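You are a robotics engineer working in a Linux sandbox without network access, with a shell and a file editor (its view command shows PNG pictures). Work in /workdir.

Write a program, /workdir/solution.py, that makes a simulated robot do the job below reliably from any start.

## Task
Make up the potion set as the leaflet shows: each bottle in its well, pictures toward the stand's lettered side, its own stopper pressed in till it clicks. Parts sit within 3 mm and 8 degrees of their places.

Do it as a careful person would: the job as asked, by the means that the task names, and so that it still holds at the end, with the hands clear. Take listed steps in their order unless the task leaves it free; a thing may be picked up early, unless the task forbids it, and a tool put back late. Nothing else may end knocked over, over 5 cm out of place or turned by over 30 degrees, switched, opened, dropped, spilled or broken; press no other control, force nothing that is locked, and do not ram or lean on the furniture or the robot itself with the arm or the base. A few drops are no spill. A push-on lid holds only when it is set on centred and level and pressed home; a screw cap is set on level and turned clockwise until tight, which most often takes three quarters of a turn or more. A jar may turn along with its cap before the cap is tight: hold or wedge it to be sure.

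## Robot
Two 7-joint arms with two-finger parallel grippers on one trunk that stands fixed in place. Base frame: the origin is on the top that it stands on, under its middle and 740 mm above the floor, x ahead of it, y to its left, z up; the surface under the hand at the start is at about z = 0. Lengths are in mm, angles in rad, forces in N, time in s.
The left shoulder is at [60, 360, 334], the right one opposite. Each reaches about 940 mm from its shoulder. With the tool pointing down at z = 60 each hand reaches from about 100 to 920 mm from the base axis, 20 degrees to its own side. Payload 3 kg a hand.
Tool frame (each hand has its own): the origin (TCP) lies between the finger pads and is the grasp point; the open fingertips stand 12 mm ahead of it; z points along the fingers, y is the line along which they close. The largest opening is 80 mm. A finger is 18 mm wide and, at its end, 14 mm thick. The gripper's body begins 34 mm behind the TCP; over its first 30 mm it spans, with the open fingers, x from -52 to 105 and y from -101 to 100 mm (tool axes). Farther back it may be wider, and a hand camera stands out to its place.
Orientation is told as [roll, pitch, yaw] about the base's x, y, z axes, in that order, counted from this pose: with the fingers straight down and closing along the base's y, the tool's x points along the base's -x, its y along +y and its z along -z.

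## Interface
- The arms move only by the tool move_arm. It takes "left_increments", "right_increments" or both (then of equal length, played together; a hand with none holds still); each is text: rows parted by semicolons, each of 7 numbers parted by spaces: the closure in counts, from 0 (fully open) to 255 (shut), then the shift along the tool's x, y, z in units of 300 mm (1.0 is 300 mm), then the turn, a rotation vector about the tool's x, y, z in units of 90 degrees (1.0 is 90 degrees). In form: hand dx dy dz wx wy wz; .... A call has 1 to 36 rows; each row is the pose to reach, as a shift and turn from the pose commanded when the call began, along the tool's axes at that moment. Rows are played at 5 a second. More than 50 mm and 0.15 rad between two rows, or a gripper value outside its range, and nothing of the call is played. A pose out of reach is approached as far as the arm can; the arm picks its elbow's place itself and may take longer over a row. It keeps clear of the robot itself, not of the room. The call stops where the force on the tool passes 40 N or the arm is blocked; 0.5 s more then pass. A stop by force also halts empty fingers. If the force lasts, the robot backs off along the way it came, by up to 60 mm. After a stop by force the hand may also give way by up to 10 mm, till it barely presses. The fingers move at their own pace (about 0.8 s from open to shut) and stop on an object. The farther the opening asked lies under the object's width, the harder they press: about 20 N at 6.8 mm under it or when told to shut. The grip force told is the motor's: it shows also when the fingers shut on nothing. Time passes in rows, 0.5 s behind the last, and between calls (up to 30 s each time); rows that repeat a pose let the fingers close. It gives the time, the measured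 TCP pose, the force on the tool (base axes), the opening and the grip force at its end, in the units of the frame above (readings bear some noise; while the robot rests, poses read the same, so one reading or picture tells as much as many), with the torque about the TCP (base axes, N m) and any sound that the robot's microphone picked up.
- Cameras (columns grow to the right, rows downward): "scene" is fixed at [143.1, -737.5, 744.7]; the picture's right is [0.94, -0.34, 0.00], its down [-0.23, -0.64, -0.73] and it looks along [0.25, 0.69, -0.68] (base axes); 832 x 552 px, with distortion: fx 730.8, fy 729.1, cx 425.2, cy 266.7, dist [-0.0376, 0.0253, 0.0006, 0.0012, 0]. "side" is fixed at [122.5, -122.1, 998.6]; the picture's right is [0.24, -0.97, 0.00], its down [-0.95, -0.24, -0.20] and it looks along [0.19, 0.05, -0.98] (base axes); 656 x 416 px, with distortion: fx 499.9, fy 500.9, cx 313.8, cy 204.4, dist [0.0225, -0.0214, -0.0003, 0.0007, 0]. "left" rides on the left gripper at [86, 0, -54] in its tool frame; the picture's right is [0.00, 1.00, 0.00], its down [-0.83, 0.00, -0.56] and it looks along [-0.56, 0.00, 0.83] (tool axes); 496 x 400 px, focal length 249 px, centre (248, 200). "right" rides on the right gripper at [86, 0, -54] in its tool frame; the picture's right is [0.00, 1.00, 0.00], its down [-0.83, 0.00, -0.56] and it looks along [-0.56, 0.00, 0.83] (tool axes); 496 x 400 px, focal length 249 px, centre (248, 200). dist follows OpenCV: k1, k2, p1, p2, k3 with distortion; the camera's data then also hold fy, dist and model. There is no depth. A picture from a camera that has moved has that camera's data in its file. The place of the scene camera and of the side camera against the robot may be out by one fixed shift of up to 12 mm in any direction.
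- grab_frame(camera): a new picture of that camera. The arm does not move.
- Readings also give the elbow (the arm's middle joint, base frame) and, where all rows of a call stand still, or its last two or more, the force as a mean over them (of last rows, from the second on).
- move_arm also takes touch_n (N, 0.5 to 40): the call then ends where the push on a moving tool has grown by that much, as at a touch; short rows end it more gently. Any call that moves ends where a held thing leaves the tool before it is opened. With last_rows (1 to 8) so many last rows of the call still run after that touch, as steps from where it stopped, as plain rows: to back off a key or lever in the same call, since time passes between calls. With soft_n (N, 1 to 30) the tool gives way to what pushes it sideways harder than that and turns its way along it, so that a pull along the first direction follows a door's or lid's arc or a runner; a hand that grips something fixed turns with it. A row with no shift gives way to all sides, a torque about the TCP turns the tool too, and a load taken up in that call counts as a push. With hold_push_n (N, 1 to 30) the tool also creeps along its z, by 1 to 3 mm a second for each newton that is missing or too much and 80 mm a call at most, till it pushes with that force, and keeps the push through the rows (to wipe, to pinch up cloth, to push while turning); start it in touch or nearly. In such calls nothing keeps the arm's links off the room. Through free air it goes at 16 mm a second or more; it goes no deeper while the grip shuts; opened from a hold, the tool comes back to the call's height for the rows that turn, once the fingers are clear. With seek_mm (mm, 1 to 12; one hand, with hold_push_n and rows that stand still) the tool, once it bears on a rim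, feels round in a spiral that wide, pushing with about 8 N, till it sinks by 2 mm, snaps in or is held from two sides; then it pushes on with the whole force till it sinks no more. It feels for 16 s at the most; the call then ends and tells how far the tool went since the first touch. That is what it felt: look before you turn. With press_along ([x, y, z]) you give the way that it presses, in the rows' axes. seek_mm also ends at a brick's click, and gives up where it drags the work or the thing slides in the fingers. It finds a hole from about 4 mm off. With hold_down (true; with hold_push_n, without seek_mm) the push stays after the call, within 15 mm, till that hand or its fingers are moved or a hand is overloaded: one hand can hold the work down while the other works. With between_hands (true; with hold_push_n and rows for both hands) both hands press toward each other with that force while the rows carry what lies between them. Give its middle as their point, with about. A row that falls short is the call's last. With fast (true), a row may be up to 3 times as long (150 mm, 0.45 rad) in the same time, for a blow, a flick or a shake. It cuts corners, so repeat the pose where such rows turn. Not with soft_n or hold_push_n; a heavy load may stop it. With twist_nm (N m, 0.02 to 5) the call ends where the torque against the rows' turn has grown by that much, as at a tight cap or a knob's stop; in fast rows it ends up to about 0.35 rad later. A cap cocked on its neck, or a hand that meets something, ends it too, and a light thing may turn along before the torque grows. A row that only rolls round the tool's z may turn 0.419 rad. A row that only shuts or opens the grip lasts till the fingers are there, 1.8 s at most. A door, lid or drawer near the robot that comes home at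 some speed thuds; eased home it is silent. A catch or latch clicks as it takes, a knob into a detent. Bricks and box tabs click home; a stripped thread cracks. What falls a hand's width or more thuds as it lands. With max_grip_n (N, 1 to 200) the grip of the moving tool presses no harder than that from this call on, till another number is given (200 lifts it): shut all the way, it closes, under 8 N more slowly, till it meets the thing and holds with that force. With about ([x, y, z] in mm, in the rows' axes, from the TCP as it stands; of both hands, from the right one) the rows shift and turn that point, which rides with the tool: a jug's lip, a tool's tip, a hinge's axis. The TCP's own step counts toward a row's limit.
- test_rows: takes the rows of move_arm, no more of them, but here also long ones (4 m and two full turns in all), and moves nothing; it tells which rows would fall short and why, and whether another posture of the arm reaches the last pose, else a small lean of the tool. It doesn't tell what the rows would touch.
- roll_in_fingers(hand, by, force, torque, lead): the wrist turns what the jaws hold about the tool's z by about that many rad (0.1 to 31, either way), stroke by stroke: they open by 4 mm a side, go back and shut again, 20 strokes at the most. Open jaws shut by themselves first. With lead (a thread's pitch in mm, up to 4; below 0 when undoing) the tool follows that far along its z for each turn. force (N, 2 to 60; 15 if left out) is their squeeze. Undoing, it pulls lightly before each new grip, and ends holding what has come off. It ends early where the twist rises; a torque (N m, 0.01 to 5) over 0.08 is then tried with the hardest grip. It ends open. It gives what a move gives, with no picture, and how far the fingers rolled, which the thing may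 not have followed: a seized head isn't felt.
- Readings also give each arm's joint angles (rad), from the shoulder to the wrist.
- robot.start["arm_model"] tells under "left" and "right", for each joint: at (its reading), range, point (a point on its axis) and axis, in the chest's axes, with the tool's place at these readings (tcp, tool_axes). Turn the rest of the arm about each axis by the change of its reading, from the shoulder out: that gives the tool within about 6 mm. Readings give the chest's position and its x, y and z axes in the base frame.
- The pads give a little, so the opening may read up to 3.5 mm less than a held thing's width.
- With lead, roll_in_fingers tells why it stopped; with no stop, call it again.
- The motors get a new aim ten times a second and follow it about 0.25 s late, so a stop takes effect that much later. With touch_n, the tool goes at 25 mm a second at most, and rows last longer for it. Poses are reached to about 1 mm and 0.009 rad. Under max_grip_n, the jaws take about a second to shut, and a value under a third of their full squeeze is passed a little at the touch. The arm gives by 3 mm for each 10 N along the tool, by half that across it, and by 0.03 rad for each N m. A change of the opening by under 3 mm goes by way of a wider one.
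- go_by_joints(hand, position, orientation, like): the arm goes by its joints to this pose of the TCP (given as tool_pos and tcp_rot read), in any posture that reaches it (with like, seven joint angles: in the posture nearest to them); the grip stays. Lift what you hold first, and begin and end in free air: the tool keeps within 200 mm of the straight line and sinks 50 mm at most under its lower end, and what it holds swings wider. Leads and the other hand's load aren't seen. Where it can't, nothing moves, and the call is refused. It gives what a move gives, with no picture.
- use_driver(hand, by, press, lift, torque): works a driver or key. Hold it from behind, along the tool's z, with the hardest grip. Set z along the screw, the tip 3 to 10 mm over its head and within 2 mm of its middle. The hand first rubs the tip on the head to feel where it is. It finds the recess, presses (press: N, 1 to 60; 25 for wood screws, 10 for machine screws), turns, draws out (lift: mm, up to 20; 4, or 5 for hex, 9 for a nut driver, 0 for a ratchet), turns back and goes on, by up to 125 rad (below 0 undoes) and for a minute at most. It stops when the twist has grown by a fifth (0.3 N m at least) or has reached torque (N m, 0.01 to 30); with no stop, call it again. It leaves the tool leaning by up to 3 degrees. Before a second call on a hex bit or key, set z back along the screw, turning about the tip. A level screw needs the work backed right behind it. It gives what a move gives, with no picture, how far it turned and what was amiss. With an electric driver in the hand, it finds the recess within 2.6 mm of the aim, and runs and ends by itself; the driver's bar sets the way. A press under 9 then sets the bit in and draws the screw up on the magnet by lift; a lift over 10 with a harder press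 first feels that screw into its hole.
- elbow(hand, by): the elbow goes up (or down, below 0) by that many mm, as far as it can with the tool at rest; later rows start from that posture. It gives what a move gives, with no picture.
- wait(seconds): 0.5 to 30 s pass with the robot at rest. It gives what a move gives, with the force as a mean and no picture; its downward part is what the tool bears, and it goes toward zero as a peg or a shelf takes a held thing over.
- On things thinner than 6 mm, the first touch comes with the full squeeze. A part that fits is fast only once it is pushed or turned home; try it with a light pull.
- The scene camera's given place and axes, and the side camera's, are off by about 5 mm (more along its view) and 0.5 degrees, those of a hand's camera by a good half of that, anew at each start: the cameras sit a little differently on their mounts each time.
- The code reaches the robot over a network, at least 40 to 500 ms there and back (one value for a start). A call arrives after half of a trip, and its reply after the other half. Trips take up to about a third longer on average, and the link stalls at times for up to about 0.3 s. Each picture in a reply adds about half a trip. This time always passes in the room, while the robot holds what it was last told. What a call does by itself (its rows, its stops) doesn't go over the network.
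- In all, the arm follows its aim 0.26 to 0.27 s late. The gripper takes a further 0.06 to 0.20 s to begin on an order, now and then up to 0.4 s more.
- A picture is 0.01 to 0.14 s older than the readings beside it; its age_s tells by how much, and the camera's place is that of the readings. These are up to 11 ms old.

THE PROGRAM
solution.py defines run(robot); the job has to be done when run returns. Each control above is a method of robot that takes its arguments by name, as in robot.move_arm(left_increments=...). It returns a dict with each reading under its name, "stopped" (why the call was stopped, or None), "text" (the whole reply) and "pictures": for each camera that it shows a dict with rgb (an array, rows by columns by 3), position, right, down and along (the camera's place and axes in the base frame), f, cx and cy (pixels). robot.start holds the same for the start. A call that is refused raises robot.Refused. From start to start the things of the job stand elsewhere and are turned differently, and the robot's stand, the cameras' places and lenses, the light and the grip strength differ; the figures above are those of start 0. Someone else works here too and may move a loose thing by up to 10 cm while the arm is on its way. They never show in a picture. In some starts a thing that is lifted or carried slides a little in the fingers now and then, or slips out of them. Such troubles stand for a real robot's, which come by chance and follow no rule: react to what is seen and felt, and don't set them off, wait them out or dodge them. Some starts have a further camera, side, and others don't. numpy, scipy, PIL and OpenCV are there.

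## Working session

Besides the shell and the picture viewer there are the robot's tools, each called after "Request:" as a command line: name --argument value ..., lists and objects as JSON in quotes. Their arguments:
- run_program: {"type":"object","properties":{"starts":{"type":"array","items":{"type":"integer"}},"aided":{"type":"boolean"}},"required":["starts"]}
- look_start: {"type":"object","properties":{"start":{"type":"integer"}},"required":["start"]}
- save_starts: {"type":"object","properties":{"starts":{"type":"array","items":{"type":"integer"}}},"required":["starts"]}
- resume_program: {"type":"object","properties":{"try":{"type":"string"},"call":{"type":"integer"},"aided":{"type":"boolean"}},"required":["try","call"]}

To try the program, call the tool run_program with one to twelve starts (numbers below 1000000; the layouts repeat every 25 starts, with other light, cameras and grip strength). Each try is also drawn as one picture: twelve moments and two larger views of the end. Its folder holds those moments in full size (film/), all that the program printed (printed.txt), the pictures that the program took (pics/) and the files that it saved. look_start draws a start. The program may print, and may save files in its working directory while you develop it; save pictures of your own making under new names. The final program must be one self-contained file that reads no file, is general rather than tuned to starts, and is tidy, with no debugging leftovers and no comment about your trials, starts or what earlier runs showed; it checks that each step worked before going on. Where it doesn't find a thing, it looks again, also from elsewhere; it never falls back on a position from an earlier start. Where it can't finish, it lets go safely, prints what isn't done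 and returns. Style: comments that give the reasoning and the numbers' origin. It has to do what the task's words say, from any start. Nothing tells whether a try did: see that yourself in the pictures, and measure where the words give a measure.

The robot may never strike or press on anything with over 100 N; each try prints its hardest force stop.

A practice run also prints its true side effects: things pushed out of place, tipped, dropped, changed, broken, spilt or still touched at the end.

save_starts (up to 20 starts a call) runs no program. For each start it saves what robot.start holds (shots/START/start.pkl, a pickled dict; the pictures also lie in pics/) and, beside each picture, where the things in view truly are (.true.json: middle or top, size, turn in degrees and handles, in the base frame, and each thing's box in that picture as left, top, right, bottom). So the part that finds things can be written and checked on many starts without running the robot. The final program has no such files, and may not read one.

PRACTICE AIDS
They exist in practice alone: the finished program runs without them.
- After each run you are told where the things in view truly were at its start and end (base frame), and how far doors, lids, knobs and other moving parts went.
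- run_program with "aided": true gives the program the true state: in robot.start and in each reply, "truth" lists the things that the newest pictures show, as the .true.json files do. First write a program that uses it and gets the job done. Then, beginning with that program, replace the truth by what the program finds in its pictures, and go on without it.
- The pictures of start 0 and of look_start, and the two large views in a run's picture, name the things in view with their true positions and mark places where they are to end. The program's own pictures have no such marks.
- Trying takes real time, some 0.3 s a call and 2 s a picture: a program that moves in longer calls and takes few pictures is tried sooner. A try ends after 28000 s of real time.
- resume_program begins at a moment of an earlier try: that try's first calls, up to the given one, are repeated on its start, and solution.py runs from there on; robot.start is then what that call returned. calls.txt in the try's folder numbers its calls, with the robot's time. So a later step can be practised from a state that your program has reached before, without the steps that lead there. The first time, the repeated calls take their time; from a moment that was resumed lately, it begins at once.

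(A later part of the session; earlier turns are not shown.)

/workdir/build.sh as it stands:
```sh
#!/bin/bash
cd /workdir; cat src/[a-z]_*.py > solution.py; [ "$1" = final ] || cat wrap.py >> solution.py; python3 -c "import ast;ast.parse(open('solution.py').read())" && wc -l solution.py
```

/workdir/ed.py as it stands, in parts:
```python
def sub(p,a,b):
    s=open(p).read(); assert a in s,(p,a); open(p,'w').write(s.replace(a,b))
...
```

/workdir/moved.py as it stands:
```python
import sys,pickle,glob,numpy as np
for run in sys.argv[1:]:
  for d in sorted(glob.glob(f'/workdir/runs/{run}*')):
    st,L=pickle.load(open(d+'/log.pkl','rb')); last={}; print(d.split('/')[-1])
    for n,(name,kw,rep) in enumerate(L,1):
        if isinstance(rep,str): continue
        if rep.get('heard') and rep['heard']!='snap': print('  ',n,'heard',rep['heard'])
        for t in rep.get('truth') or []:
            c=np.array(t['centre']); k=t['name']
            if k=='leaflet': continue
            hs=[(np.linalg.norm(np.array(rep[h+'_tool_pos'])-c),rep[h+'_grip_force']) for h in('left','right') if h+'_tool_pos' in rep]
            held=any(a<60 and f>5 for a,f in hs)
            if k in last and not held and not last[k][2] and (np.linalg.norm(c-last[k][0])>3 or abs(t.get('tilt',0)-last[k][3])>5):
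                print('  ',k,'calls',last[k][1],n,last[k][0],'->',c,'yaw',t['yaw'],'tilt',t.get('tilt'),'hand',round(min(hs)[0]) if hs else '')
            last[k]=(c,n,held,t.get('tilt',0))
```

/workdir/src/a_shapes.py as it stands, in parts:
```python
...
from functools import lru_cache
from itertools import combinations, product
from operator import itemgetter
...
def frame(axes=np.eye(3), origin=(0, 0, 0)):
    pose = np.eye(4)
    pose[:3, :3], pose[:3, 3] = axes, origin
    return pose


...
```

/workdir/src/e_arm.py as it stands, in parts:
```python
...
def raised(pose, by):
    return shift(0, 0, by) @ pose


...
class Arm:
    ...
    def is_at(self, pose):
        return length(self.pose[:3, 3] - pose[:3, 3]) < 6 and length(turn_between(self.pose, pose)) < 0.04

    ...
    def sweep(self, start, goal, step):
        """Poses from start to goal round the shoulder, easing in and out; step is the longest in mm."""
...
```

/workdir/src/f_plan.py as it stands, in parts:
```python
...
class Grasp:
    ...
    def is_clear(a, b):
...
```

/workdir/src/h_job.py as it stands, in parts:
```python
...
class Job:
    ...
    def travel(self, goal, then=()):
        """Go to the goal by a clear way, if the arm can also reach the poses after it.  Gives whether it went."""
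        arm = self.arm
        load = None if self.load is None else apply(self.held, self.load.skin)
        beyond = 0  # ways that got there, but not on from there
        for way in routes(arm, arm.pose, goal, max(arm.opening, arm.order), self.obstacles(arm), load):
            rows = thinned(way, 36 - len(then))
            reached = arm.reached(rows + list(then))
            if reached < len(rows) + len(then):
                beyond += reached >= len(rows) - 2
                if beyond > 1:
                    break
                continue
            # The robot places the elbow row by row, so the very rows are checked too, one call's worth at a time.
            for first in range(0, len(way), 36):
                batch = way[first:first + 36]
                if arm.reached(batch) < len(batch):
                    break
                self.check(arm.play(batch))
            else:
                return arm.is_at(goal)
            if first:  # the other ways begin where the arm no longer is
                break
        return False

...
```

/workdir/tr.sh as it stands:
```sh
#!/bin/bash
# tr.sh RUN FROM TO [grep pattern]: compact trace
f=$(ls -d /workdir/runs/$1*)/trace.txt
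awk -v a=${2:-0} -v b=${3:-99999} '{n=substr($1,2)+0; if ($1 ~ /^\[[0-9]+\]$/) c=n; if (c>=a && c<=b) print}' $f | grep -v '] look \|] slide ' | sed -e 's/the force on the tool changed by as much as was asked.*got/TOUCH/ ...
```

```bash
cd /workdir; cat src/e_arm.py src/f_plan.py
```

```text
# ------------------------------------------------------------------ the arms

class Setback(Exception):
    """A step did not go as it should; the job looks again and carries on."""


def tool_pose(position, yaw=0.0, pitch=0.0, roll=0.0):
    """Pitch above 0 raises the camera's side of the hand; at yaw 0 the camera looks along +x."""
    return frame(Rotation.from_euler('xyz', [roll, pitch, yaw]).as_matrix() * [-1, 1, -1], position)


def raised(pose, by):
    return shift(0, 0, by) @ pose


def hand_boxes(opening):
    """The hand as boxes in the tool frame: (least corner, greatest corner).  The first two are the fingertips."""
    inner = opening / 2
    fingers = [[(-half, inner, front), (half, inner + thick, back)]
               for half, thick, front, back in ((9, 14, -6, 12), (10, 20, -14, -6), (10.5, 26, -34, -14))]
    mirrored = [[(a[0], -b[1], a[2]), (b[0], -a[1], b[2])] for a, b in fingers]
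    return np.array([box for pair in zip(fingers, mirrored) for box in pair] + [
        [(-22, -101, -105), (22, 101, -34)],   # body
        [(-7, 40, -120), (7, 107, -68)],       # its cable
        [(-52, -18, -80), (-20, 18, -40)],     # the block behind it
        [(70, -16, -80), (106, 16, -42)],      # camera
        [(20, -16, -100), (100, 16, -68)],     # its strut
        [(-42, -90, -144), (42, -20, -106)],   # the last link's handle
        [(-48, -32, -250), (48, 32, -95)],     # the last link, as two crossed boxes
        [(-32, -48, -250), (32, 48, -95)]], float)


def balls(points, radius):
    """Obstacles are rows of x, y, z and a radius."""
    return np.c_[points, np.full(len(points), radius)]


def rod(a, b, radius):
    return balls(np.linspace(a, b, 2 + int(2 * length(np.subtract(b, a)) / radius)), radius)


def to_fence(middles, halves):
    """The gap between boxes or balls and the bounds of the arms' space: the table, and 240 mm beside the arms' bases.

    The room beyond is not looked at, and may have a lamp or a wall.
    """
    return (np.minimum(middles - [-260, -600, 0], [900, 680, 2000] - middles) - halves).min(-1)


def hand_clearance(poses, opening, obstacles, first_box=0):
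    """For each tool pose, the least gap between the hand and the obstacles or the table (counted up to 40 mm)."""
    poses, boxes = np.asarray(poses), hand_boxes(opening)
    middles, halves = boxes.mean(1), (boxes[:, 1] - boxes[:, 0]) / 2
    gaps = to_fence(apply_each(poses, middles), halves @ np.abs(poses[:, :3, :3]).transpose(0, 2, 1))
    # The table's height is known well, so the fingertips may come closer to it than to anything else.
    gaps = np.minimum(np.minimum(4 * gaps[:, :2].min(1), gaps[:, 2:].min(1)), 40)
    places, radii = obstacles[:, :3].T.copy(), obstacles[:, 3]
    within = np.add.outer([130, 162, 171], radii)  # 40 mm round all the boxes
    for i, pose in enumerate(poses):
        local = pose[:3, :3].T @ (places - pose[:3, 3:])
        near = np.all(np.abs(local - [[18], [0], [-119]]) < within, 0)
        if near.any():
            beyond = np.abs(local[:, None, near] - middles.T[:, first_box:, None]) - halves.T[:, first_box:, None]
            distance = np.sqrt((np.maximum(beyond, 0) ** 2).sum(0)) + np.minimum(beyond.max(0), 0)
            gaps[i] = min(gaps[i], (distance - radii[near]).min())
    return gaps


# The post between the arms: its foot, its neck, its bracket and its slanting pole.
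POST = np.vstack([balls(np.c_[CIRCLE * 39, np.full(len(CIRCLE), z)], 16) for z in (10, 30)]
                 + [rod((0, 0, 40), (0, 0, 75), 42), balls(lattice(np.arange(-110, 62, 19), [-15, 0, 15], [97]), 15),
                    rod((0, 0, 110), (-100, 0, 530), 30)])


class Arm:
    """One arm with its gripper and camera.  It moves along given poses; planning is the job's."""

    def __init__(self, robot, side):
        self.robot, self.side, self.reading = robot, side, robot.start
        self.sign = 1 if side == 'left' else -1
        model = robot.start['arm_model'][side]
        chest = frame(np.array(robot.start['chest axes']).T, robot.start['chest position'])
        self.zero, self.limits = np.array(model['at']), np.array(model['range'])
        self.points, self.axes = apply(chest, model['point']), np.array(model['axis']) @ chest[:3, :3].T
        self.zero_tool = chest @ frame(np.array(model['tool_axes']).T, model['tcp'])
        self.camera = Camera()
        self.order = 80.0     # the opening last asked for; 0 grips
        self.clicked = False  # set by the sound of a stopper going home
        # High enough for the other arm to work underneath, and over the table: beside it there may be a wall or a lamp.
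        self.park = tool_pose((300, 420 * self.sign, 570), -0.8 * self.sign)
        self.hub = tool_pose((360, 110 * self.sign, 240), -0.7 * self.sign)

    # ---- readings

    def ask(self, control, **arguments):
        """A sound is told in one reply only, so every call goes through here."""
        try:
            reply = getattr(self.robot, control)(**arguments)
        except self.robot.Refused as refusal:
            raise Setback(f'the robot refused {control}: {refusal}') from refusal
        self.clicked |= any(word in str(reply.get('heard')) for word in ('snap', 'click'))
        return reply

    @property
    def pose(self):
        roll, pitch, yaw = self.reading[self.side + '_tcp_rot']
        return tool_pose(self.reading[self.side + '_tool_pos'], yaw, pitch, roll)

    @property
    def opening(self):
        return self.reading[self.side + '_gripper_width']

    @property
    def push(self):
        """How hard the tool presses down."""
        return self.reading[self.side + '_wrist_force'][2]

    def look(self):
        picture = self.ask('grab_frame', camera=self.side)['pictures'][self.side]
        return View(self.camera, picture, self.opening)

    # ---- kinematics

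    def fold(self, pose):
        """A pose as radius and azimuth about the shoulder, height, wrist turn, pitch and roll.

        The wrist turn is the yaw less the azimuth; the last joint gives it 164
        degrees either way from a middle 45 degrees inward.  A straight line in
        these numbers keeps off both the arm's own base and that joint's ends.
        """
        offset = pose[:2, 3] - self.points[0, :2]
        roll, pitch, yaw = Rotation.from_matrix(pose[:3, :3] * [-1, 1, -1]).as_euler('xyz')
        middle = -self.sign * TURN / 8
        return np.array([length(offset), heading(offset), pose[2, 3],
                         middle + wrap(yaw - heading(offset) - middle), pitch, roll])

    def unfold(self, numbers):
        radius, azimuth, z, wrist, pitch, roll = numbers
        x, y = self.points[0, :2] + radius * np.array([np.cos(azimuth), np.sin(azimuth)])
        return tool_pose((x, y, z), azimuth + wrist, pitch, roll)

    def forward(self, joints):
        """For rows of joint angles: the tool's axes and place, and a point and the axis of each joint."""
        turn, move = np.tile(np.eye(3), (len(joints), 1, 1)), np.zeros((len(joints), 3))
        points, axes = [], []
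        for point, axis, angles in zip(self.points, self.axes, (joints - self.zero).T):
            points.append(turn @ point + move)
            axes.append(turn @ axis)
            turn = turn @ Rotation.from_rotvec(np.outer(angles, axis)).as_matrix()
            move = points[-1] - turn @ point
        return (turn @ self.zero_tool[:3, :3], turn @ self.zero_tool[:3, 3] + move,
                np.stack(points, 1), np.stack(axes, 1))

    def solve(self, poses):
        """Joint angles for these poses, elbow up, and how far each set stays from the joints' ends (rad)."""
        change = np.array([self.fold(pose) for pose in poses]) - self.fold(self.zero_tool)
        joints = np.tile(self.zero, (len(poses), 1))
        joints[:, 0] += change[:, 1] * np.sign(self.axes[0, 2])
        joints[:, 6] += change[:, 3] * np.sign(self.axes[6, 2])
        for _ in range(24):
            turn, tip, points, axes = self.forward(joints)
            miss = np.c_[(poses[:, :3, 3] - tip) / 300,
                         Rotation.from_matrix(poses[:, :3, :3] @ turn.transpose(0, 2, 1)).as_rotvec()]
            slopes = np.concatenate([np.cross(axes, tip[:, None] - points) / 300, axes], 2)
            step = (slopes @ np.linalg.solve(slopes.transpose(0, 2, 1) @ slopes + 0.003 * np.eye(6), miss[..., None]))[..., 0]
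            joints += step / np.maximum(1, np.abs(step).max(1, keepdims=True) / 0.25)
        spare = np.minimum(joints - self.limits[:, 0], self.limits[:, 1] - joints)
        spare[:, 3] = np.minimum(spare[:, 3], joints[:, 3] - 0.65)  # the elbow is straight at 0.47
        return joints, np.where(length(miss) < 0.01, spare.min(1), -1)

    def links(self, joints):
        """Balls round the forearm and the wrist, for rows of joint angles."""
        _, _, points, _ = self.forward(joints)
        elbow, wrist, last = points[:, 3], points[:, 5], points[:, 6]
        middles = np.stack([elbow + (wrist - elbow) * share for share in (0, 0.3, 0.55, 0.8, 1)] + [last], 1)
        return np.concatenate([middles, np.broadcast_to([[75], [70], [65], [75], [75], [60]], (len(joints), 6, 1))], 2)

    def base(self):
        """The column, the housing behind it and the edges of the foot plate."""
        x, y, z = self.points[0]
        rear = [rod((x - 95, y + side * aside, height), (x - 22, y + side * aside, height), radius)
                for side in (-1, 1) for aside, height, radius in ((32, 50, 52), (82, 3, 18))]
        return np.vstack([rod((x, y, 0), (x, y, 50), 75), rod((x, y, 50), (x, y, z), 66), *rear])

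    def parked_body(self):
        """The parked arm as the other one sees it; the last ball holds the hand with its camera."""
        joints = self.solve(self.park[None])[0]
        _, tip, points, axes = self.forward(joints)
        shoulder, across = points[0, 1], 70 * axes[0, 1]
        return np.vstack([self.base(), rod(shoulder - across, shoulder + across, 55), rod(shoulder, points[0, 3], 55),
                          balls(self.links(joints)[0, :, :3], 55), balls(tip + 80 * UP, 130)])

    # ---- moving

    def rows(self, start, poses):
        counts, turn, rows = round(255 * (1 - self.order / 80)), np.zeros(3), []
        for pose in poses:
            short = turn_between(start, pose)  # past half a turn, the way round has to stay the same
            turn = min(short, short - TURN * unit(short), key=lambda way: length(way - turn))
            step = np.r_[(inverse(start) @ pose)[:3, 3] / 300, turn / (TURN / 4)]
            rows.append(f'{counts} ' + ' '.join(f'{value:.6f}' for value in step))
        return {self.side + '_increments': '; '.join(rows)}

    def reached(self, poses):
        """How many of these poses in a row the robot's own check lets the tool pass through."""
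        try:
            short = re.search(r'fall short: row (\d+)', self.ask('test_rows', **self.rows(self.pose, poses))['text'])
        except Setback:
            return 0
        return int(short[1]) - 1 if short else len(poses)

    def is_at(self, pose):
        return length(self.pose[:3, 3] - pose[:3, 3]) < 6 and length(turn_between(self.pose, pose)) < 0.04

    def play(self, poses, start=None, **options):
        """Go through these poses, 0.2 s each.  Gives why the robot stopped, or None.

        Rows count from the commanded pose, which friction keeps a few mm from
        the true one; counting them from the measured pose takes that offset out.
        """
        start = self.pose if start is None else start
        for first in range(0, len(poses), 36):
            batch = poses[first:first + 36]
            self.reading = self.ask('move_arm', **self.rows(start, batch), **options)
            if self.reading['stopped']:
                return self.reading['stopped']
            start = batch[-1]
        return None

    def slide(self, goal, step=15.0, start=None, **options):
        """A straight move in steps of at most so many mm."""
        start = self.pose if start is None else start
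        move = np.r_[(inverse(start) @ goal)[:3, 3], turn_between(start, goal)]
        count = 1 + int(max(length(move[:3]) / step, length(move[3:]) / 0.1))
        return self.play([start @ nudge(move * k / count) for k in range(1, count + 1)], start, **options)

    def rise(self, by, step, **options):
        return self.slide(raised(self.pose, by), step, **options)

    @property
    def twisted(self):
        """The robot picks the elbow's place, and over many moves it winds the upper arm toward its stops."""
        return abs(self.reading[self.side + '_joint angles'][2]) > 1.2

    def swing(self, pose):
        """Go by the joints to a pose in free air, into the posture with the elbow on top."""
        roll, pitch, yaw = Rotation.from_matrix(pose[:3, :3] * [-1, 1, -1]).as_euler('xyz')
        with suppress(Setback):
            self.reading = self.ask('go_by_joints', hand=self.side, position=pose[:3, 3].tolist(),
                                    orientation=[roll, pitch, yaw], like=self.solve(pose[None])[0][0].tolist())

    def set_opening(self, opening):
        self.order = float(np.clip(opening, 0, 80))
        self.play([self.pose] * 2)

    def sweep(self, start, goal, step):
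        """Poses from start to goal round the shoulder, easing in and out; step is the longest in mm."""
        a, b = self.fold(start), self.fold(goal)
        way = length(np.array([b[0] - a[0], (b[1] - a[1]) * max(a[0], b[0]), b[2] - a[2]]))
        angle = length(np.array([b[1] - a[1] + b[3] - a[3], b[4] - a[4], b[5] - a[5]]))
        rows = max(way / step, angle / (0.0033 * step))
        count = int(np.ceil(rows)) + 2 if rows > 0.01 else 0
        speeds = np.minimum(np.minimum(np.arange(count) + 1, count - np.arange(count)), 3)
        return [self.unfold(a + (b - a) * share) for share in np.cumsum(speeds) / max(speeds.sum(), 1)]


# ------------------------------------------------------------------ planning

FINGER_GAP = 5.0  # room on each side of a part when the fingers go round it


@dataclass(eq=False)
class Grasp:
    tool: np.ndarray  # in the part's frame
    width: float
    height: float     # where on the part's axis the pads close
    cost: float


def clears_hand(kind, tool):
    """Whether the part stays off the hand's body, which is all boxes from the seventh on."""
    midair = shift(300, 0, 500)
    return hand_clearance([midair @ tool], 80, balls(apply(midair, kind.skin), 0), 6)[0] > 4


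@lru_cache(maxsize=None)
def grasps_of(kind):
    """All ways to take a part: the pads close across its axis, and the hand may lean about the line between them.

    The fingertips stand 12 mm ahead of the TCP, so the TCP is held back from the axis where the table is near.
    """
    anyhow = np.arange(24) * TURN / 24
    if kind.is_bottle:
        # The faces guide a bottle best.  The lip, from which a short slide drops it, is for
        # when they can't be got at, and the edges between them for when it lies on one of them.
        edges = {'orange': rad(range(0, 360, 60)), 'red': rad([0, 180])}.get(kind.colour, ())
        holds = [(41, 4, kind.flats or anyhow, 0), (68, 3, anyhow, 7), (41, 4, edges, 5)]
    elif kind.colour == 'cyan':  # the crystal tapers, so it is held by its collar
        holds = [(16, 8, anyhow, 0), (17, 4, anyhow, 1)]
    elif kind.colour == 'white':  # a ball turns freely between the pads, unless they reach its collar too
        holds = [(24, back, anyhow, cost) for back, cost in ((3.4, 0), (7, 1.5))]
    else:
        holds = [(kind.mark, back, anyhow, cost) for back, cost in ((-1, 0), (4, 0.5), (7, 2))]
    grasps = []
    for height, back, directions, cost in holds:
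        near = kind.corners if not kind.is_bottle or height < 50 else kind.pieces[2].corners
        for lean in range(-110, 111, 10):
            tools = [tool_pose((0, 0, height), direction - TURN / 4, rad(lean)) @ shift(0, 0, -back)
                     for direction in directions]
            if tools and clears_hand(kind, tools[0]):
                # A camera that is raised sees less of the part's foot.
                grasps += [Grasp(tool, round(np.ptp(near @ tool[:3, 1])), height,
                                 cost + (lean / (22 if lean > 0 else 30)) ** 2) for tool in tools]
    return grasps


def skew_grasps(kind, pose):
    """Ways to take a fallen part at any angle to its axis, which do for getting it out of a tight place."""
    middle, grasps = apply(pose, [0, 0, kind.mark]), []
    for yaw, pitch in lattice(np.arange(24) * TURN / 24, rad(np.arange(-30, 51, 10))):
        # The fingertips' lowest edge stays 3 mm above the table.
        back = max(3, 12 + (3 + 9 * abs(np.sin(pitch)) - middle[2]) / np.cos(pitch))
        tool = inverse(pose) @ tool_pose(middle, yaw, pitch) @ shift(0, 0, -back)
        x, y, _ = apply(inverse(tool), kind.skin).T
        y = y[np.abs(x) < 14]
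        tool = tool @ shift(0, (y.min() + y.max()) / 2, 0)
        if np.ptp(y) < 64 and clears_hand(kind, tool):
            skew = np.arcsin(min(1, abs(tool[2, 1])))
            grasps.append(Grasp(tool, 8 * np.ceil(np.ptp(y) / 8), kind.mark, 10 + 5 * skew + (pitch / 0.5) ** 2))
    return grasps


def discomfort(arm, poses, opening, obstacles, least=2.0):
    """A cost for each tool pose that grows near obstacles and the joints' ends; infinite where it can't be."""
    cost = np.full(len(poses), np.inf)
    index = np.flatnonzero((poses[:, 2, 2] < -0.25) & (np.abs(poses[:, 2, 1]) < 0.2))  # fingers down and level
    if len(index):
        joints, spare = arm.solve(poses[index])
        # By swinging its elbow the robot gets a little past the ends that this model sees.
        index, joints, spare = (values[spare > -0.08] for values in (index, joints, spare))
    if len(index):
        links = link_clearance(arm, joints, obstacles)
        gaps = np.minimum(hand_clearance(poses[index], opening, obstacles), links)
        # The robot's own check may object to links that come within 50 mm of the post or the other arm.
        crowding = 3 * ramp(gaps, least + 12, least) ** 2 + 0.5 * ramp(gaps, 40, 0) + 2.5 * ramp(links, 55, 5)
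        strain = 3 * ramp(spare, 0.4, 0.06) ** 2 + 6 * ramp(spare, 0.06, -0.08)
        cost[index] = np.where(gaps > least, crowding + strain, np.inf)
    return cost


def link_clearance(arm, joints, obstacles):
    links = arm.links(joints)
    gaps = to_fence(links[..., :3], links[..., 3:])
    for radius in np.unique(obstacles[:, 3]):
        distance = cKDTree(obstacles[obstacles[:, 3] == radius, :3]).query(links[..., :3], distance_upper_bound=250)[0]
        gaps = np.minimum(gaps, distance - radius - links[..., 3])
    return gaps.min(1)


def hidden(poses, point, behind=POST):
    """For each tool pose, from 0 to 1: how far these balls hide a point from the camera."""
    eyes = (poses @ HAND_CAMERA)[:, None, :3, 3]
    ways = point - eyes
    along = np.clip(((behind[:, :3] - eyes) * ways).sum(2) / length(ways) ** 2, 0, 1)
    return ramp((length(eyes + along[..., None] * ways - behind[:, :3]) - behind[:, 3]).min(1), 15, -5)


def routes(arm, start, goal, opening, obstacles, load=None, leeway=2.5):
    """Clear ways from start to goal, the plainest first: straight up, round the shoulder, straight down.

    load is the held part's skin in the tool frame.  It is carried low, so that
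    it has not far to fall; an empty hand passes above the tallest part (115 mm).
    """
    step = 44 if load is None else 34
    tree = cKDTree(obstacles[obstacles[:, 3] < 15, :3])  # the things on the table, without the robot's own parts
    known = {}

    def room(poses):
        gaps = hand_clearance(poses, opening, obstacles)
        if load is None:
            return gaps
        skins = apply_each(poses, load)
        posts = length(skins[:, ::4, None] - POST[:, :3]) - POST[:, 3]
        return np.min([gaps, tree.query(skins, distance_upper_bound=40)[0].min(1), skins[..., 2].min(1) - 5,
                       posts.min((1, 2)) + 5], 0)

    # Near its ends a way need not be freer than they are, less the leeway.
    ends = np.array([start, goal])
    at_ends, for_links = room(ends) - leeway, min(0, link_clearance(arm, arm.solve(ends)[0], obstacles).min() - leeway)

    def is_clear(a, b):
        key = np.round([a, b], 3).tobytes()
        if key not in known:
            poses = np.array(arm.sweep(a, b, 20) + [b])
            needed = np.minimum(13, (at_ends + 0.25 * length(poses[:, None, :2, 3] - ends[:, :2, 3])).min(1))
            known[key] = (np.all(room(poses) >= needed)
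                          and link_clearance(arm, arm.solve(poses[::-2])[0], obstacles).min() >= for_links)
        return known[key]

    def exits(pose, z):
        """Straight up to this height; or, out of a tight place, toward the hub after, while or before rising."""
        aside = shift(*70 * unit((arm.hub - pose)[:3, 3] * [1, 1, 0])) @ pose
        above, beside, level = (raised(p, max(0, z - p[2, 3]))
                                for p in (pose, aside, arm.unfold(arm.fold(aside) * [1, 1, 1, 1, 0, 0])))
        return [[above], [above, beside], [level], [aside, beside]]

    lowest = max(min(start[2, 3], goal[2, 3]), 150 if load is None else 0)
    plans = [(0, 0)] + [pair for way in (1, 2, 3) for pair in ((way, 0), (0, way), (way, way))]
    for (out, back), by_hub in product(plans, (False, True)):
        for z in lowest + np.array([0, 20, 40, 65, 95, 135, 190, 260]):
            first, last = [start] + exits(start, z)[out], exits(goal, z)[back][::-1] + [goal]
            corners = first + by_hub * [raised(arm.hub, z - arm.hub[2, 3])] + last
            if all(is_clear(a, b) for part in (first, last, corners) for a, b in zip(part, part[1:])):
                # The arm follows 0.26 s late and cuts corners, so each leg eases to a halt.
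                yield [pose for a, b in zip(corners, corners[1:]) for pose in arm.sweep(a, b, step)] + [goal]
                break


def thinned(poses, most=30):
    """Fewer poses of the same way, for the robot's own check."""
    return [poses[i] for i in np.unique(np.linspace(0, len(poses) - 1, min(most, 2 + len(poses) // 3)).astype(int))]


def viewpoints(point, distances=(190, 250), elevations=(42, 55, 70)):
    """Tool poses from which the camera has this point clear of the fingers."""
    poses = []
    for distance, elevation, azimuth, aside in lattice(distances, rad(elevations), np.arange(24) * TURN / 24,
                                                       rad([-25, 0, 25])):
        eye = point + distance * np.array([np.cos(azimuth) * np.cos(elevation), np.sin(azimuth) * np.cos(elevation),
                                           np.sin(elevation)])
        # With the fingers straight down the camera looks 56 degrees below level.
        pose = tool_pose(eye, azimuth + np.pi + aside, elevation - rad(56 + 7))
        poses.append(pose @ shift(*-HAND_CAMERA[:3, 3]))
    return np.array(poses)
```

```bash
cd /workdir; cat src/g_table.py src/g_zchoose.py
```

```text
# ------------------------------------------------- what is known of the table

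STAND_SKIN = lattice(np.linspace(-114, 114, 30), np.linspace(-30, 30, 9), [STAND_TOP - 1])


def least_likeness(kind):
    """The likeness that tells a part from its look-alikes; the white eyeball stands out least from the table."""
    return 0.26 if kind.colour == 'white' else 0.36


def middle_of(kind, pose):
    return apply(pose, [0, 0, kind.height / 2])


class Table:
    """Where everything was last seen."""

    def __init__(self):
        self.stand = None
        self.at = {}         # each part's pose
        self.sure = set()    # the loose parts whose pose is beyond doubt
        self.shown = {}      # the pictures of each part since it last moved
        self.seated = set()  # the parts that are in their places
        self.mistaken = {kind: [] for kind in KINDS}  # where close pictures have not shown a part
        self.leaflets, self.clutter = [], np.zeros((0, 3))

    def home(self, kind):
        """The part's place in the finished set."""
        if kind.is_bottle:
            return self.stand @ WELLS[BOTTLES.index(kind)]
        return self.at[PARTNER[kind]] @ SEAT

    def loose(self):
        return [kind for kind in KINDS if kind in self.at and kind not in self.seated]

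    def ahead(self, kind):
        """The table as it will be when this part's turn comes."""
        later = copy(self)
        later.at, later.seated = dict(self.at), set(self.seated)
        for earlier in KINDS[:KINDS.index(kind)]:
            if earlier not in later.seated:
                later.at[earlier] = later.home(earlier)
                later.seated.add(earlier)
        return later

    def move_stand(self, stand):
        """Take a new measure of the stand; what is seated goes along."""
        for kind in self.seated:
            self.at[kind] = stand @ inverse(self.stand) @ self.at[kind]
        self.stand = stand

    def shape(self, kind):
        pose = self.at[kind]
        in_well = kind.is_bottle and length(pose[:3, 3] - self.home(kind)[:3, 3]) < 6
        return SUNK[kind] if in_well or kind in self.seated else kind

    def bodies(self, *without):
        return [body for kind, pose in self.at.items() if kind not in without
                for body in bodies_of(self.shape(kind), pose)]

    def things(self, *without):
        rows = [balls(leaflet_points(self.leaflets), 8), balls(self.clutter, 2)]
        rows += [balls(apply(pose, kind.skin), 1) for kind, pose in self.at.items() if kind not in without]
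        return np.vstack(rows + ([] if self.stand is None else [balls(apply(self.stand, STAND_SKIN), 1)]))

    def follow_stand(self, views, hiders=()):
        """Measure the stand again by its gold lines.  Gives whether it is still there, or None if that doesn't show."""
        stand, agree, visible = fit_stand(views, self.stand, hiders=self.bodies() + list(hiders))
        if agree > max(8, 0.45 * visible):
            self.move_stand(stand)
            return True
        return False if visible > 12 and agree < 0.25 * visible and not self.shows_set(views) else None

    def shows_set(self, views):
        """Bottles in their wells hide the gold lines, but vouch for the stand themselves."""
        for kind in self.seated.intersection(BOTTLES):
            masks = [view.free(in_front(view, self.bodies(kind), self.at[kind][:3, 3])) for view in views]
            if likeness(views, masks, SUNK[kind], self.at[kind]) > 0.5 * least_likeness(kind):
                return True
        return False

    def take_stand(self, views):
        """Find the stand, first where it was.  Gives whether it was found."""
        if self.stand is not None and self.follow_stand(views):
            return True
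        stand = find_stand(views)
        if stand is not None:
            self.move_stand(stand)
        return stand is not None or self.shows_set(views)

    def take_parts(self, views):
        """Find every loose part anew, the most telling first: bottles before stoppers, and the white one last."""
        for top, under in PARTNER.items():
            if under in self.seated and top not in self.seated:
                pose, score = search_well(views, under, self.bodies(under), self.at[under])
                if score < 0.5 * least_likeness(under) or tilt_of(pose) > 0.1:
                    self.seated.remove(under)
        before, self.at = self.at, {kind: self.at[kind] for kind in self.seated}
        for kind in sorted(KINDS, key=least_likeness, reverse=True):
            if kind not in self.seated:
                self.search(kind, views, before.get(kind))
                if kind in self.at and tilt_of(self.at[kind]) > 0.1:
                    self.sure.discard(kind)  # how a fallen part lies shows only from close by

    def search(self, kind, views, last, near=None):
        """Take the best match for a part, if there is any; a poor one still tells where to look."""
        def within(places):
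            untried = [length(places - place[:2]) > 30 for place in self.mistaken[kind][-3:] if near is None]
            return np.all([before_leaflets(self.leaflets, places)] + untried, 0)

        pose, score = search_part(views, kind, self.bodies(kind), near, within, last)
        if near is not None:
            # With more freedom a fit always gets a little better, so it has to be clearly better.
            propped, propped_score = search_propped(views, kind, self.bodies(kind), near)
            if propped_score > 1.15 * score:
                pose, score = propped, propped_score
        if kind.is_bottle:
            sunk_pose, sunk_score = search_well(views, kind, self.bodies(kind), self.home(kind))
            if sunk_score > 0.9 * score:
                pose, score = sunk_pose, sunk_score
        self.at.pop(kind, None)
        self.sure.discard(kind)
        if score > 0.4 * least_likeness(kind):
            self.at[kind], self.shown[kind] = pose, list(views)
        if score > least_likeness(kind):
            self.sure.add(kind)
            self.mistaken[kind].clear()

    def matches(self, kind, view, pose, support):
        """A good half of the outline is proof enough; in the hand's shadow the colours may be too dark to tell."""
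        mask = view.free(in_front(view, self.bodies(kind), pose[:3, 3]))
        return support > 0.55 or (support > 0.2 and likeness([view], [mask], self.shape(kind), pose)
                                  > 0.5 * least_likeness(kind))

    def follow(self, kind, view):
        """Measure a part again from close by.  Gives whether it is still where it was."""
        pose, support = refit([view], self.shape(kind), self.at[kind], self.bodies(kind))
        if not self.matches(kind, view, pose, support):
            return False
        self.at[kind] = pose
        self.shown[kind].append(view)
        return True

    def sits(self, kind, view):
        """Whether the picture shows a seated bottle upright and at its full depth."""
        about = frame(origin=self.at[kind][:3, 3])
        pose, support = fit_part([view], SUNK[kind], self.at[kind], (0.8, 0.8, 3, 0.01, 0.01, 1e-6), about,
                                 (4, 2, 1), self.bodies(kind))
        return self.matches(kind, view, pose, support) and pose[2, 3] - self.at[kind][2, 3] < 5

    def label(self, kind):
        """The turn that brings a bottle's picture to -y (None while in doubt), and each turn with its odds."""
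        turns, evidence, seen = label_evidence(self.shown[kind], kind, self.at[kind], self.bodies(kind))
        best = evidence.argmax()
        sure = evidence[best] > 0.4 * seen[best] and seen[best] > (0.4 if kind.flats else 0.9)
        # A picture that is on none of the other sides is on this one.
        sure |= bool(kind.flats) and np.sort(evidence)[-2] < -0.4 and evidence[best] > -0.05
        return turns[best] if sure else None, turns, np.exp(3 * np.clip(evidence, -1, 1))

    def free_spots(self, kind):
        """Three places in the middle of the table, in easy reach of both arms, that are far from everything."""
        places, spots = lattice(np.arange(210, 451, 10), np.arange(-240, 141, 10)), []
        room = cKDTree(self.things(kind)[:, :2]).query(places)[0]
        worth = np.minimum(room, 100) - 0.03 * length(places - self.at[kind][:2, 3])
        for _ in range(3):
            spots.append(places[worth.argmax()])
            worth[length(places - spots[-1]) < 70] = -np.inf
        return spots


# ----------------------------------------------------------- choosing a move

HOVER = 55.0  # the open fingers wait this far above a grasp, which is clear of the part's top
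LIFT = 20.0   # a part is first raised this far, straight up


def depth_of(kind):
    """How deep a part goes into its well or neck."""
    return WELL_DEPTH if kind.is_bottle else PLUG_LENGTH


@dataclass(eq=False)
class Move:
    """One arm takes a part by one grasp and brings it to a goal."""
    cost: float
    arm: Arm
    grasp: Grasp
    goal: np.ndarray
    final: bool = False

    @property
    def opening(self):
        return self.grasp.width + 2 * FINGER_GAP

    def entry(self, kind):
        """How far above its goal the carried part comes to a halt."""
        return 14 + self.final * depth_of(kind)


class Planner:
    """Weighs the ways to move one part, on the table as it is now.  obstacles has those of each arm."""

    def __init__(self, kind, table, obstacles):
        self.kind, self.table, self.obstacles = kind, table, obstacles
        self.pose = table.at[kind]
        self.known = {}  # many grasps and goals share their tool poses

    def effort(self, arm, poses, opening):
        """The cost of taking or giving in these poses; the way up from there may lead past a shoulder."""
        keys = [(arm, opening, row.tobytes()) for row in np.int32(np.round(poses[:, :3] * [50, 50, 50, 1]))]
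        new = {key: pose for key, pose in zip(keys, poses) if key not in self.known}
        if new:
            poses, obstacles = np.array(list(new.values())), self.obstacles[arm]
            cost = discomfort(arm, poses, opening, obstacles)
            above = raised(poses[np.isfinite(cost)], HOVER + 40)
            cost[np.isfinite(cost)] += np.minimum(0.5 * discomfort(arm, above, opening, obstacles), 12)
            self.known.update(zip(new, cost))
        return np.array([self.known[key] for key in keys])

    def blindness(self, poses, goal):
        """How far the part's well or neck is hidden from the camera, when the tool is just above these poses."""
        depth = depth_of(self.kind)
        beside = [rod(*apply(self.table.at[other], [(0, 0, 10), (0, 0, other.height - 5)]), 12)
                  for other in self.table.seated if other is not PARTNER.get(self.kind)]
        return hidden(raised(poses, depth + 9), goal[:3, 3] + depth * UP, np.vstack([POST] + beside))

    def moves(self, pose, goals, choice, final=False):
        """The ways to bring the part from this pose to one of the goals, by one of these grasps."""
        moves = []
        for arm, width in product(self.obstacles, {grasp.width for grasp in choice}):
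            grasps = [grasp for grasp in choice if grasp.width == width]
            tools, opening = np.array([grasp.tool for grasp in grasps]), width + 2 * FINGER_GAP
            taking = self.effort(arm, pose @ tools, opening) + [grasp.cost for grasp in grasps]
            index = np.flatnonzero(np.isfinite(taking))
            if len(index):
                taking[index] += 10 * hidden(raised(pose, HOVER) @ tools[index], middle_of(self.kind, pose))
                ends = np.concatenate([goal @ tools[index] for goal in goals])
                costs = taking[index] + self.effort(arm, ends, opening).reshape(len(goals), -1)
                if final:
                    costs += 4 * self.blindness(ends, goals[0]).reshape(costs.shape)
                # A short turn of the wrist under load is the safer one.
                costs += [[0.3 * length(turn_between(pose, goal))] for goal in goals]
                moves += [Move(costs[g, i], arm, grasps[index[i]], goals[g], final)
                          for g, i in np.argwhere(np.isfinite(costs))]
        return moves

    def relays(self, spot, goals):
        """Moves to a free spot, where the part stands or lies as it does now, each with the cost of going on."""
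        kind, pose, grasps = self.kind, self.pose, grasps_of(self.kind)
        tilt = 0 if tilt_of(pose) < 0.5 else min(kind.rests, key=lambda rest: abs(rest - tilt_of(pose)))
        roll = np.arctan2(pose[2, 1], -pose[2, 0]) if tilt else 0
        rests = [resting(kind, tilt, yaw, roll, spot) for yaw in YAWS]
        onward = {id(rest): min([move.cost for move in self.moves(rest, goals[::1 + len(goals) // 13], grasps)] + [40])
                  for rest in rests}
        return [replace(move, cost=move.cost + 3 + onward[id(move.goal)])
                for move in self.moves(pose, rests, grasps + (skew_grasps(kind, pose) if tilt else []))]

    def prices(self, moves, at_work, failures):
        """The moves' costs, raised for a change of arms and for tool poses like those that have failed."""
        arms = np.array([move.arm.sign for move in moves])
        tools = np.array([move.grasp.tool for move in moves])
        ends = np.stack([self.pose @ tools, np.array([move.goal for move in moves]) @ tools], 1)
        prices = [move.cost for move in moves] + 1.5 * (arms != at_work.sign)
        for arm, failed in failures:
            unlike = (((ends - failed)[..., :3, :] / [0.6, 0.6, 0.6, 40]) ** 2).sum((2, 3))  # 1 at 25 degrees or 40 mm
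            prices += (arms == arm.sign) * (0.2 + 6 * np.exp(-unlike).sum(1))
        return prices

    def choices(self, ready, at_work, failures):
        """Moves to try, the most promising first; failures may grow meanwhile.

        They lead to the part's place if it is ready for that, else to a free
        spot; where those are hard or have failed, there are ways round.
        """
        kind, fallen = self.kind, tilt_of(self.pose) > 0.5
        spots, home = self.table.free_spots(kind), self.table.ahead(kind).home(kind)
        if not kind.is_bottle:
            goals = [home @ spin('z', turn) for turn in np.arange(0, TURN, rad(30 if kind.turns else 15))]
        elif ready:
            goals = [home]
        else:
            goals = [resting(kind, 0, yaw, 0, spot) for spot in spots for yaw in YAWS]
            spots = spots if fallen else []
        moves = self.moves(self.pose, goals, grasps_of(kind), ready) if ready or kind.is_bottle else []
        easy = 16 if fallen else 11  # standing a part up takes a grasp that leans far, and costs more in any case
        for _ in range(30):
            while spots and (not moves or self.prices(moves, at_work, failures).min() > easy):
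                moves, easy = moves + self.relays(spots.pop(0), goals), 45
            if moves:
                yield moves.pop(self.prices(moves, at_work, failures).argmin())

    def carry(self, move):
        """A clear way from just above the part's place to just above its goal, with 2 mm to spare, or None."""
        tool = move.grasp.tool
        start, goal = raised(self.pose @ tool, LIFT), raised(move.goal @ tool, move.entry(self.kind))
        load = apply(inverse(tool), self.kind.skin)
        return next(routes(move.arm, start, goal, move.grasp.width, self.obstacles[move.arm], load, 0.5), None)
```

```bash
cd /workdir; cat ed.py; python3 moved.py 027_start209; python3 moved.py 027_start214;  W=200 ./tr.sh 027_start209 0 600 'bring|approach|SETB|>> survey|moved [1-9]' | head -40; W=200 ./tr.sh 027_start214 0 600 'bring|approach|SETB|>> survey|moved [1-9]' | tail -12; grep -h 'moved [1-9]' runs/02[3-7]*/trace.txt | awk '{print $NF}' | sort -n | tr '\n' ' '
```

```text
def sub(p,a,b):
    s=open(p).read(); assert a in s,(p,a); open(p,'w').write(s.replace(a,b))
def between(p,a,b,new):
    s=open(p).read(); i=s.index(a); j=s.index(b,i) if b else len(s); open(p,'w').write(s[:i]+new+s[j:])
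A,B,C,D,E,F,G,H,W=['/workdir/src/'+n+'.py' for n in 'a_shapes b_view c_parts d_room e_arm f_plan g_table h_job'.split()]+['/workdir/wrap.py']
027_start209
027_start214
   eyeball stopper calls 272 273 [132.  82.  20.] -> [ 89. 108.  20.] yaw 43.0 tilt 1 hand 80
[6] >> survey
[82] == bring six-sided bottle {'aside': False}
[91] approach six-sided bottle right cost 2.8 final True width 32 height 41 lean -20 goal [ 343.36 -310.59 4. ] yaw 117.3 tilt 0.0
[114] == bring round bottle {'aside': False}
[135] approach round bottle left cost 3.4 final True width 32 height 41 lean 10 goal [ 316.46 -260.4 4. ] yaw 117.4 tilt 0.0
[151] in_hand belief [-9.13 0.24 47.77] yaw -134.8 tilt 169.9 TRUE-belief mid(base) [0.2 1.07 0.16] {'yaw': 109.0, 'tilt': 1} moved 2.7
[172] == bring round bottle {'aside': False}
[183] approach round bottle left cost 2.0 final True width 32 height 41 lean -30 goal [ 317.85 -261.68 4. ] yaw 117.4 tilt 0.0
[210] == bring oval bottle {'aside': False}
[213] approach oval bottle left cost 1.7 final True width 25 height 41 lean -10 goal [ 293.99 -211.77 4. ] yaw 117.5 tilt 0.0
[223] in_hand belief [ 7.15 0.5 65.82] yaw -0.3 tilt 172.8 TRUE-belief mid(base) [0.4 0.37 0.57] {'yaw': 164.0, 'tilt': 0} moved 22.8
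[223] SETBACK the oval bottle slid in the fingers
[232] == bring oval bottle {'aside': False}
[247] approach oval bottle left cost 2.1 final True width 25 height 41 lean 20 goal [ 293.99 -211.77 4. ] yaw 117.5 tilt 0.0
[274] == bring square bottle {'aside': False}
[277] approach square bottle left cost 2.2 final True width 30 height 41 lean -20 goal [ 266.55 -162.6 4. ] yaw 117.9 tilt 0.0
[304] == bring crystal stopper {'aside': False}
[307] approach crystal stopper left cost 2.7 final True width 21 height 16 lean -10 goal [ 346.41 -312.35 65. ] yaw -1.8 tilt 0.0
[329] == bring toadstool stopper {'aside': False}
[332] approach toadstool stopper left cost 3.6 final True width 26 height 30 lean -30 goal [ 320.13 -262.1 65. ] yaw 57.8 tilt 0.0
[354] == bring eyeball stopper {'aside': False}
[386] approach eyeball stopper right cost 10.6 final True width 23 height 24 lean 40 goal [ 293.89 -213.2 65. ] yaw -17.8 tilt 0.0
[408] == bring pumpkin stopper {'aside': False}
[417] approach pumpkin stopper left cost 1.5 final True width 25 height 26 lean -10 goal [ 268.77 -163.38 65. ] yaw -2.7 tilt 0.0
[187] approach square bottle left cost 3.2 final True width 30 height 41 lean 20 goal [ 368.05 -241.78 4. ] yaw -116.8 tilt 0.0
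[214] == bring crystal stopper {'aside': False}
[217] approach crystal stopper left cost 2.4 final True width 20 height 16 lean 0 goal [443.78 -92.46 65. ] yaw 33.0 tilt 0.0
[239] == bring toadstool stopper {'aside': False}
[242] approach toadstool stopper left cost 1.7 final True width 26 height 30 lean -20 goal [ 418.25 -142.74 65. ] yaw 2.0 tilt 0.0
[264] == bring eyeball stopper {'aside': False}
[273] approach eyeball stopper right cost 2.8 final True width 23 height 24 lean -20 goal [ 392.63 -192.82 65. ] yaw -56.6 tilt 0.0
[274] SETBACK the eyeball stopper is not where it was
[275] == bring eyeball stopper {'aside': False}
[288] approach eyeball stopper right cost 3.3 final True width 23 height 24 lean -20 goal [ 392.63 -192.82 65. ] yaw -86.6 tilt 0.0
[310] == bring pumpkin stopper {'aside': False}
[319] approach pumpkin stopper left cost 2.2 final True width 25 height 26 lean -20 goal [ 367.96 -241.96 65. ] yaw -41.8 tilt 0.0
1.4 1.6 1.6 1.7 1.8 2.5 2.7 2.7 2.8 2.9 2.9 3.0 3.1 3.3 3.4 3.4 3.5 3.5 3.6 3.6 3.8 3.8 4.0 4.0 4.2 4.6 4.9 5.3 5.4 8.6 14.8 17.2 21.0 21.2 22.8 26.6 31.4 35.3 
```

```bash
cd /workdir; W=230 ./tr.sh 027_start209 114 172 'label|in_hand|inspect|move|fit_stand' | cut -c1-230
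```

```text
[114] fit_stand 1 views [ 303.6 -235.53 0. ] yaw 117.4 tilt 0.0 agree 112 of 112
[114] >> find_label six-sided bottle 
[114] label_evidence six-sided bottle best 360 ev 0.93 seen 0.93 (array([ 0. , 0. , 0. , -0.97, 0.93, 0. ]), array([0. , 0. , 0. , 0.97, 0.93, 0. ]))
[114] inspect six-sided bottle [ 342.96 -310.41 4. ] yaw 117.8 tilt 0.0 off 0.4
[114] >> find_label round bottle 
[114] label_evidence round bottle best 340 ev 0.72 seen 0.79 
[117] move right 24 {} t 181.8 [360.6, -110.4, 241.0] [0.0, -0.002, 0.694] F [0.6, -0.3, 0.0] w 41.3 0.0 
[121] move right 28 {} t 195.5 [372.3, 185.7, 142.5] [0.0, -0.37, -2.534] F [0.0, 0.3, 0.5] w 41.3 0.1 
[122] label_evidence round bottle best 343 ev 0.71 seen 0.77 
[125] move right 18 {} t 203.8 [371.8, 54.4, 142.6] [-0.005, -0.368, 2.539] F [0.0, 0.3, -0.3] w 41.3 0.0 
[126] label_evidence round bottle best 342 ev 1.05 seen 1.33 
[129] move right 19 {} t 223.3 [360.2, -108.9, 240.8] [-0.003, 0.005, 0.695] F [0.0, -0.1, 0.3] w 41.3 0.1 
[135] move left 16 {} t 235.4 [382.5, 120.0, 100.1] [0.002, 0.173, 0.471] F [0.1, -1.0, 0.1] w 42.0 0.1 
[137] move left 3 T t 237.8 [384.2, 121.0, 91.4] [-0.002, 0.18, 0.471] F [0.2, 0.5, -0.2] w 42.0 0.1 
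[139] move left 9 T t 241.4 [383.5, 122.7, 59.2] [-0.002, 0.18, 0.471] F [-0.2, -0.1, -0.3] w 42.0 0.1 
[141] move left 4 T t 244.0 [382.9, 118.9, 45.4] [0.0, 0.173, 0.48] F [0.5, 0.4, 0.3] w 42.0 0.1 
[143] move left 2 {} t 246.8 [382.9, 118.9, 45.6] [0.0, 0.171, 0.48] F [-0.2, 1.0, 0.0] w 31.4 33.1 
[144] move left 3 {} t 248.4 [383.2, 119.0, 65.5] [0.0, 0.171, 0.48] F [-0.9, -0.8, -0.1] w 31.4 33.2 
[145] in_hand belief [-8.55 0. 45.13] yaw -134.6 tilt 170.0 TRUE-belief mid(base) [-0.46 -0.09 0.37] {'yaw': -20.0, 'tilt': 0} moved 0.0
[148] move left 36 {} t 259.2 [343.9, -205.6, 129.6] [0.004, 0.178, -2.901] F [0.2, -0.8, 0.3] w 31.4 33.1 
[150] move left 11 {} t 263.4 [315.0, -260.5, 80.4] [-0.002, 0.169, 2.829] F [-0.2, 0.9, -0.8] w 31.4 33.5 
[151] in_hand belief [-9.13 0.24 47.77] yaw -134.8 tilt 169.9 TRUE-belief mid(base) [0.2 1.07 0.16] {'yaw': 109.0, 'tilt': 1} moved 2.7
[151] fit_stand 1 views [ 304.47 -236.17 0. ] yaw 117.4 tilt 0.0 agree 52 of 57
[152] move left 1 T t 266.8 [319.3, -259.8, 77.8] [0.011, 0.173, 2.831] F [-0.2, 0.3, -0.1] w 31.4 32.9 
[153] in_hand belief [-9.13 0.24 47.77] yaw -134.8 tilt 169.9 TRUE-belief mid(base) [0.07 0.31 0.65] {'yaw': 109.0, 'tilt': 1} moved 0.0
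[153] fit_stand 1 views [ 304.44 -235.86 0. ] yaw 117.4 tilt 0.0 agree 34 of 38
[154] move left 2 T t 270.0 [317.5, -259.4, 74.0] [0.002, 0.178, 2.838] F [-0.1, -0.7, -0.1] w 31.4 33.1 
[155] in_hand belief [-9.13 0.24 47.77] yaw -134.8 tilt 169.9 TRUE-belief mid(base) [-0.02 -0.11 0.36] {'yaw': 110.0, 'tilt': 0} moved 0.0
[155] fit_stand 1 views [ 304.31 -235.76 0. ] yaw 117.5 tilt 0.0 agree 30 of 35
[156] move left 1 T t 273.5 [317.3, -261.0, 71.7] [0.002, 0.178, 2.827] F [0.2, 0.1, -0.3] w 31.4 32.4 
[157] move left 17 T t 278.0 [317.9, -261.6, 52.2] [0.002, 0.178, 2.829] F [-0.8, 0.1, 0.9] w 31.4 33.1 ["stopped in row 16 (left hand): TOUCH"]
[158] move left 2 {} t 279.6 [318.0, -261.3, 52.0] [0.002, 0.178, 2.829] F [0.0, 0.3, -0.1] w 42.0 0.0 
[159] move left 6 {} t 281.9 [319.4, -262.2, 106.0] [0.002, 0.178, 2.829] F [0.0, -1.0, 0.3] w 42.0 0.1 
[159] >> inspect round bottle
[160] fit_stand 1 views [ 304.97 -236.81 0. ] yaw 117.4 tilt 0.0 agree 44 of 47
[160] >> find_label round bottle 
[160] label_evidence round bottle best 352 ev 0.10 seen 0.11 
[163] move left 14 {} t 289.8 [339.6, -199.3, 148.6] [0.0, -0.367, -3.051] F [-1.0, -1.3, 0.2] w 42.0 0.0 
[164] label_evidence round bottle best 351 ev 1.07 seen 1.07 
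[164] inspect round bottle [ 318.53 -261.87 4. ] yaw 108.4 tilt 0.0 off 9.0
[167] move left 10 {} t 297.2 [320.9, -262.9, 200.1] [-0.004, 0.117, 3.142] F [-1.5, -0.1, -0.1] w 42.0 0.1 
[171] move left 15 {} t 305.2 [239.0, -205.0, 179.5] [0.002, -0.372, -1.487] F [0.0, 0.8, -0.6] w 42.0 0.0 
[172] >> find_label round bottle 
[172] label_evidence round bottle best 350 ev 0.02 seen 0.03 
```

```bash
cd /workdir; cat > e1.py <<'EOF'
from ed import *
sub(F, '''    load is the held part's skin in the tool frame.  It is carried low, so that
    it has not far to fall; an empty hand passes above the tallest part (115 mm).
    """
    step = 44 if load is None else 34
''', '''    load is the held part's skin in the tool frame.  It is carried low, so that it has not far to fall;
    but where there is room, the way runs and ends higher by as much as it can slide down between the
    pads.  An empty hand passes above the tallest part (115 mm).
    """
    step = 44 if load is None else 34
    sags = [0] if load is None else [max(1, (load @ goal[2, :3]).max()), 0]
''')
sub(F, '''            if all(is_clear(a, b) for part in (first, last, corners) for a, b in zip(part, part[1:])):
                # The arm follows 0.26 s late and cuts corners, so each leg eases to a halt.
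                yield [pose for a, b in zip(corners, corners[1:]) for pose in arm.sweep(a, b, step)] + [goal]
                break
''', '''            if all(is_clear(a, b) for part in (first, last, corners) for a, b in pairwise(part)):
                for sag in sags:
                    legs = list(pairwise([start] + [raised(corner, sag) for corner in corners[1:]]))
                    if all(is_clear(a, b) for a, b in legs):
                        # The arm follows 0.26 s late and cuts corners, so each leg eases to a halt.
                        yield [pose for a, b in legs for pose in arm.sweep(a, b, step)] + [raised(goal, sag)]
                break
''')
sub(A, 'from itertools import combinations, product', 'from itertools import combinations, pairwise, product')
sub(H, 'return arm.is_at(goal)', 'return arm.is_at(way[-1])')
EOF
python3 --version; python3 e1.py; ./build.sh; cat st.py | head -60
```

```text
Python 3.13.15
2250 solution.py
"""state(run, call) -> table (saved state at or before that call), view(n)"""
exec(open('/workdir/replay.py').read())
class Run:
    def __init__(s,name):
        s.dir=glob.glob(f'/workdir/runs/{name}*')[0]; s.start,s.log=pickle.load(open(s.dir+'/log.pkl','rb')); s.states=pickle.load(open(s.dir+'/states.pkl','rb'))
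        st=s.states[max(s.states)]; s.cams={h:Camera(*c) for h,c in st['cams'].items()}
    def view(s,n):
        h=s.log[n-1][1]['camera']; p=s.log[n-1][2]['pictures'][h]
        w=([l[2][h+'_gripper_width'] for l in s.log[:n] if l[0]=='move_arm' and not isinstance(l[2],str)] or [80])[-1]
        v=View(s.cams[h],dict(p,rgb=cv2.imdecode(p['rgb'],1)),w); v.call=n; return v
    def frames(s,a=1,b=None): return [n for n in range(a,min(b or 9999,len(s.log))+1) if s.log[n-1][0]=='grab_frame']
    def truth(s,n,kind,exact=False):
        for l in s.log[(n-1 if exact else 0):n][::-1]:
            for t in (l[2].get('truth') or [] if not isinstance(l[2],str) else []):
                if (kind_of(t['name']) is kind) if kind!='stand' else 'stand' in t['name']: return t
    def job(s,n):
        c=max(k for k in s.states if k<=n); st=s.states[c]
        class R: pass
        r=R(); r.start=dict(s.start); r.Refused=KeyError
        job=Job(r); tb=job.table; K={k.name:k for k in KINDS}
        for a in job.arms:
            a.camera=s.cams[a.side]; a.reading=[l[2] for l in s.log[:c] if l[0] in('move_arm','go_by_joints') and not isinstance(l[2],str)][-1]
        tb.stand,tb.leaflets,tb.clutter=st['stand'],st['leaflets'],st['clutter']
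        tb.at={K[k]:p for k,p in st['at'].items()}; tb.sure={K[k] for k in st['sure']}; tb.seated={K[k] for k in st['seated']}
        job.arm=[a for a in job.arms if a.side==st['arm']][0]; job.call=c
        return job
def crop(v,point,half_mm=35,size=200,layer=None):
    c=v.project(np.array([point]))[0]; half=half_mm*v.focal/v.depth(np.array(point)); k=size/2/half
    M=np.array([[k,0,size/2-k*c[0]],[0,k,size/2-k*c[1]]])
    src=v.raw[:,:,::-1].copy() if layer is None else np.uint8(np.dstack([v.layer(layer)*255]*3))
    im=cv2.warpAffine(src,M,(size,size),flags=cv2.INTER_CUBIC); cv2.putText(im,str(v.call),(2,12),0,.45,(0,255,255),1); return im
def sheet(ims,cols,name='v/a.png'):
    ims=list(ims); ims+=[ims[0]*0]*(-len(ims)%cols); cv2.imwrite('/workdir/'+name,np.vstack([np.hstack(ims[i:i+cols]) for i in range(0,len(ims),cols)]))
```

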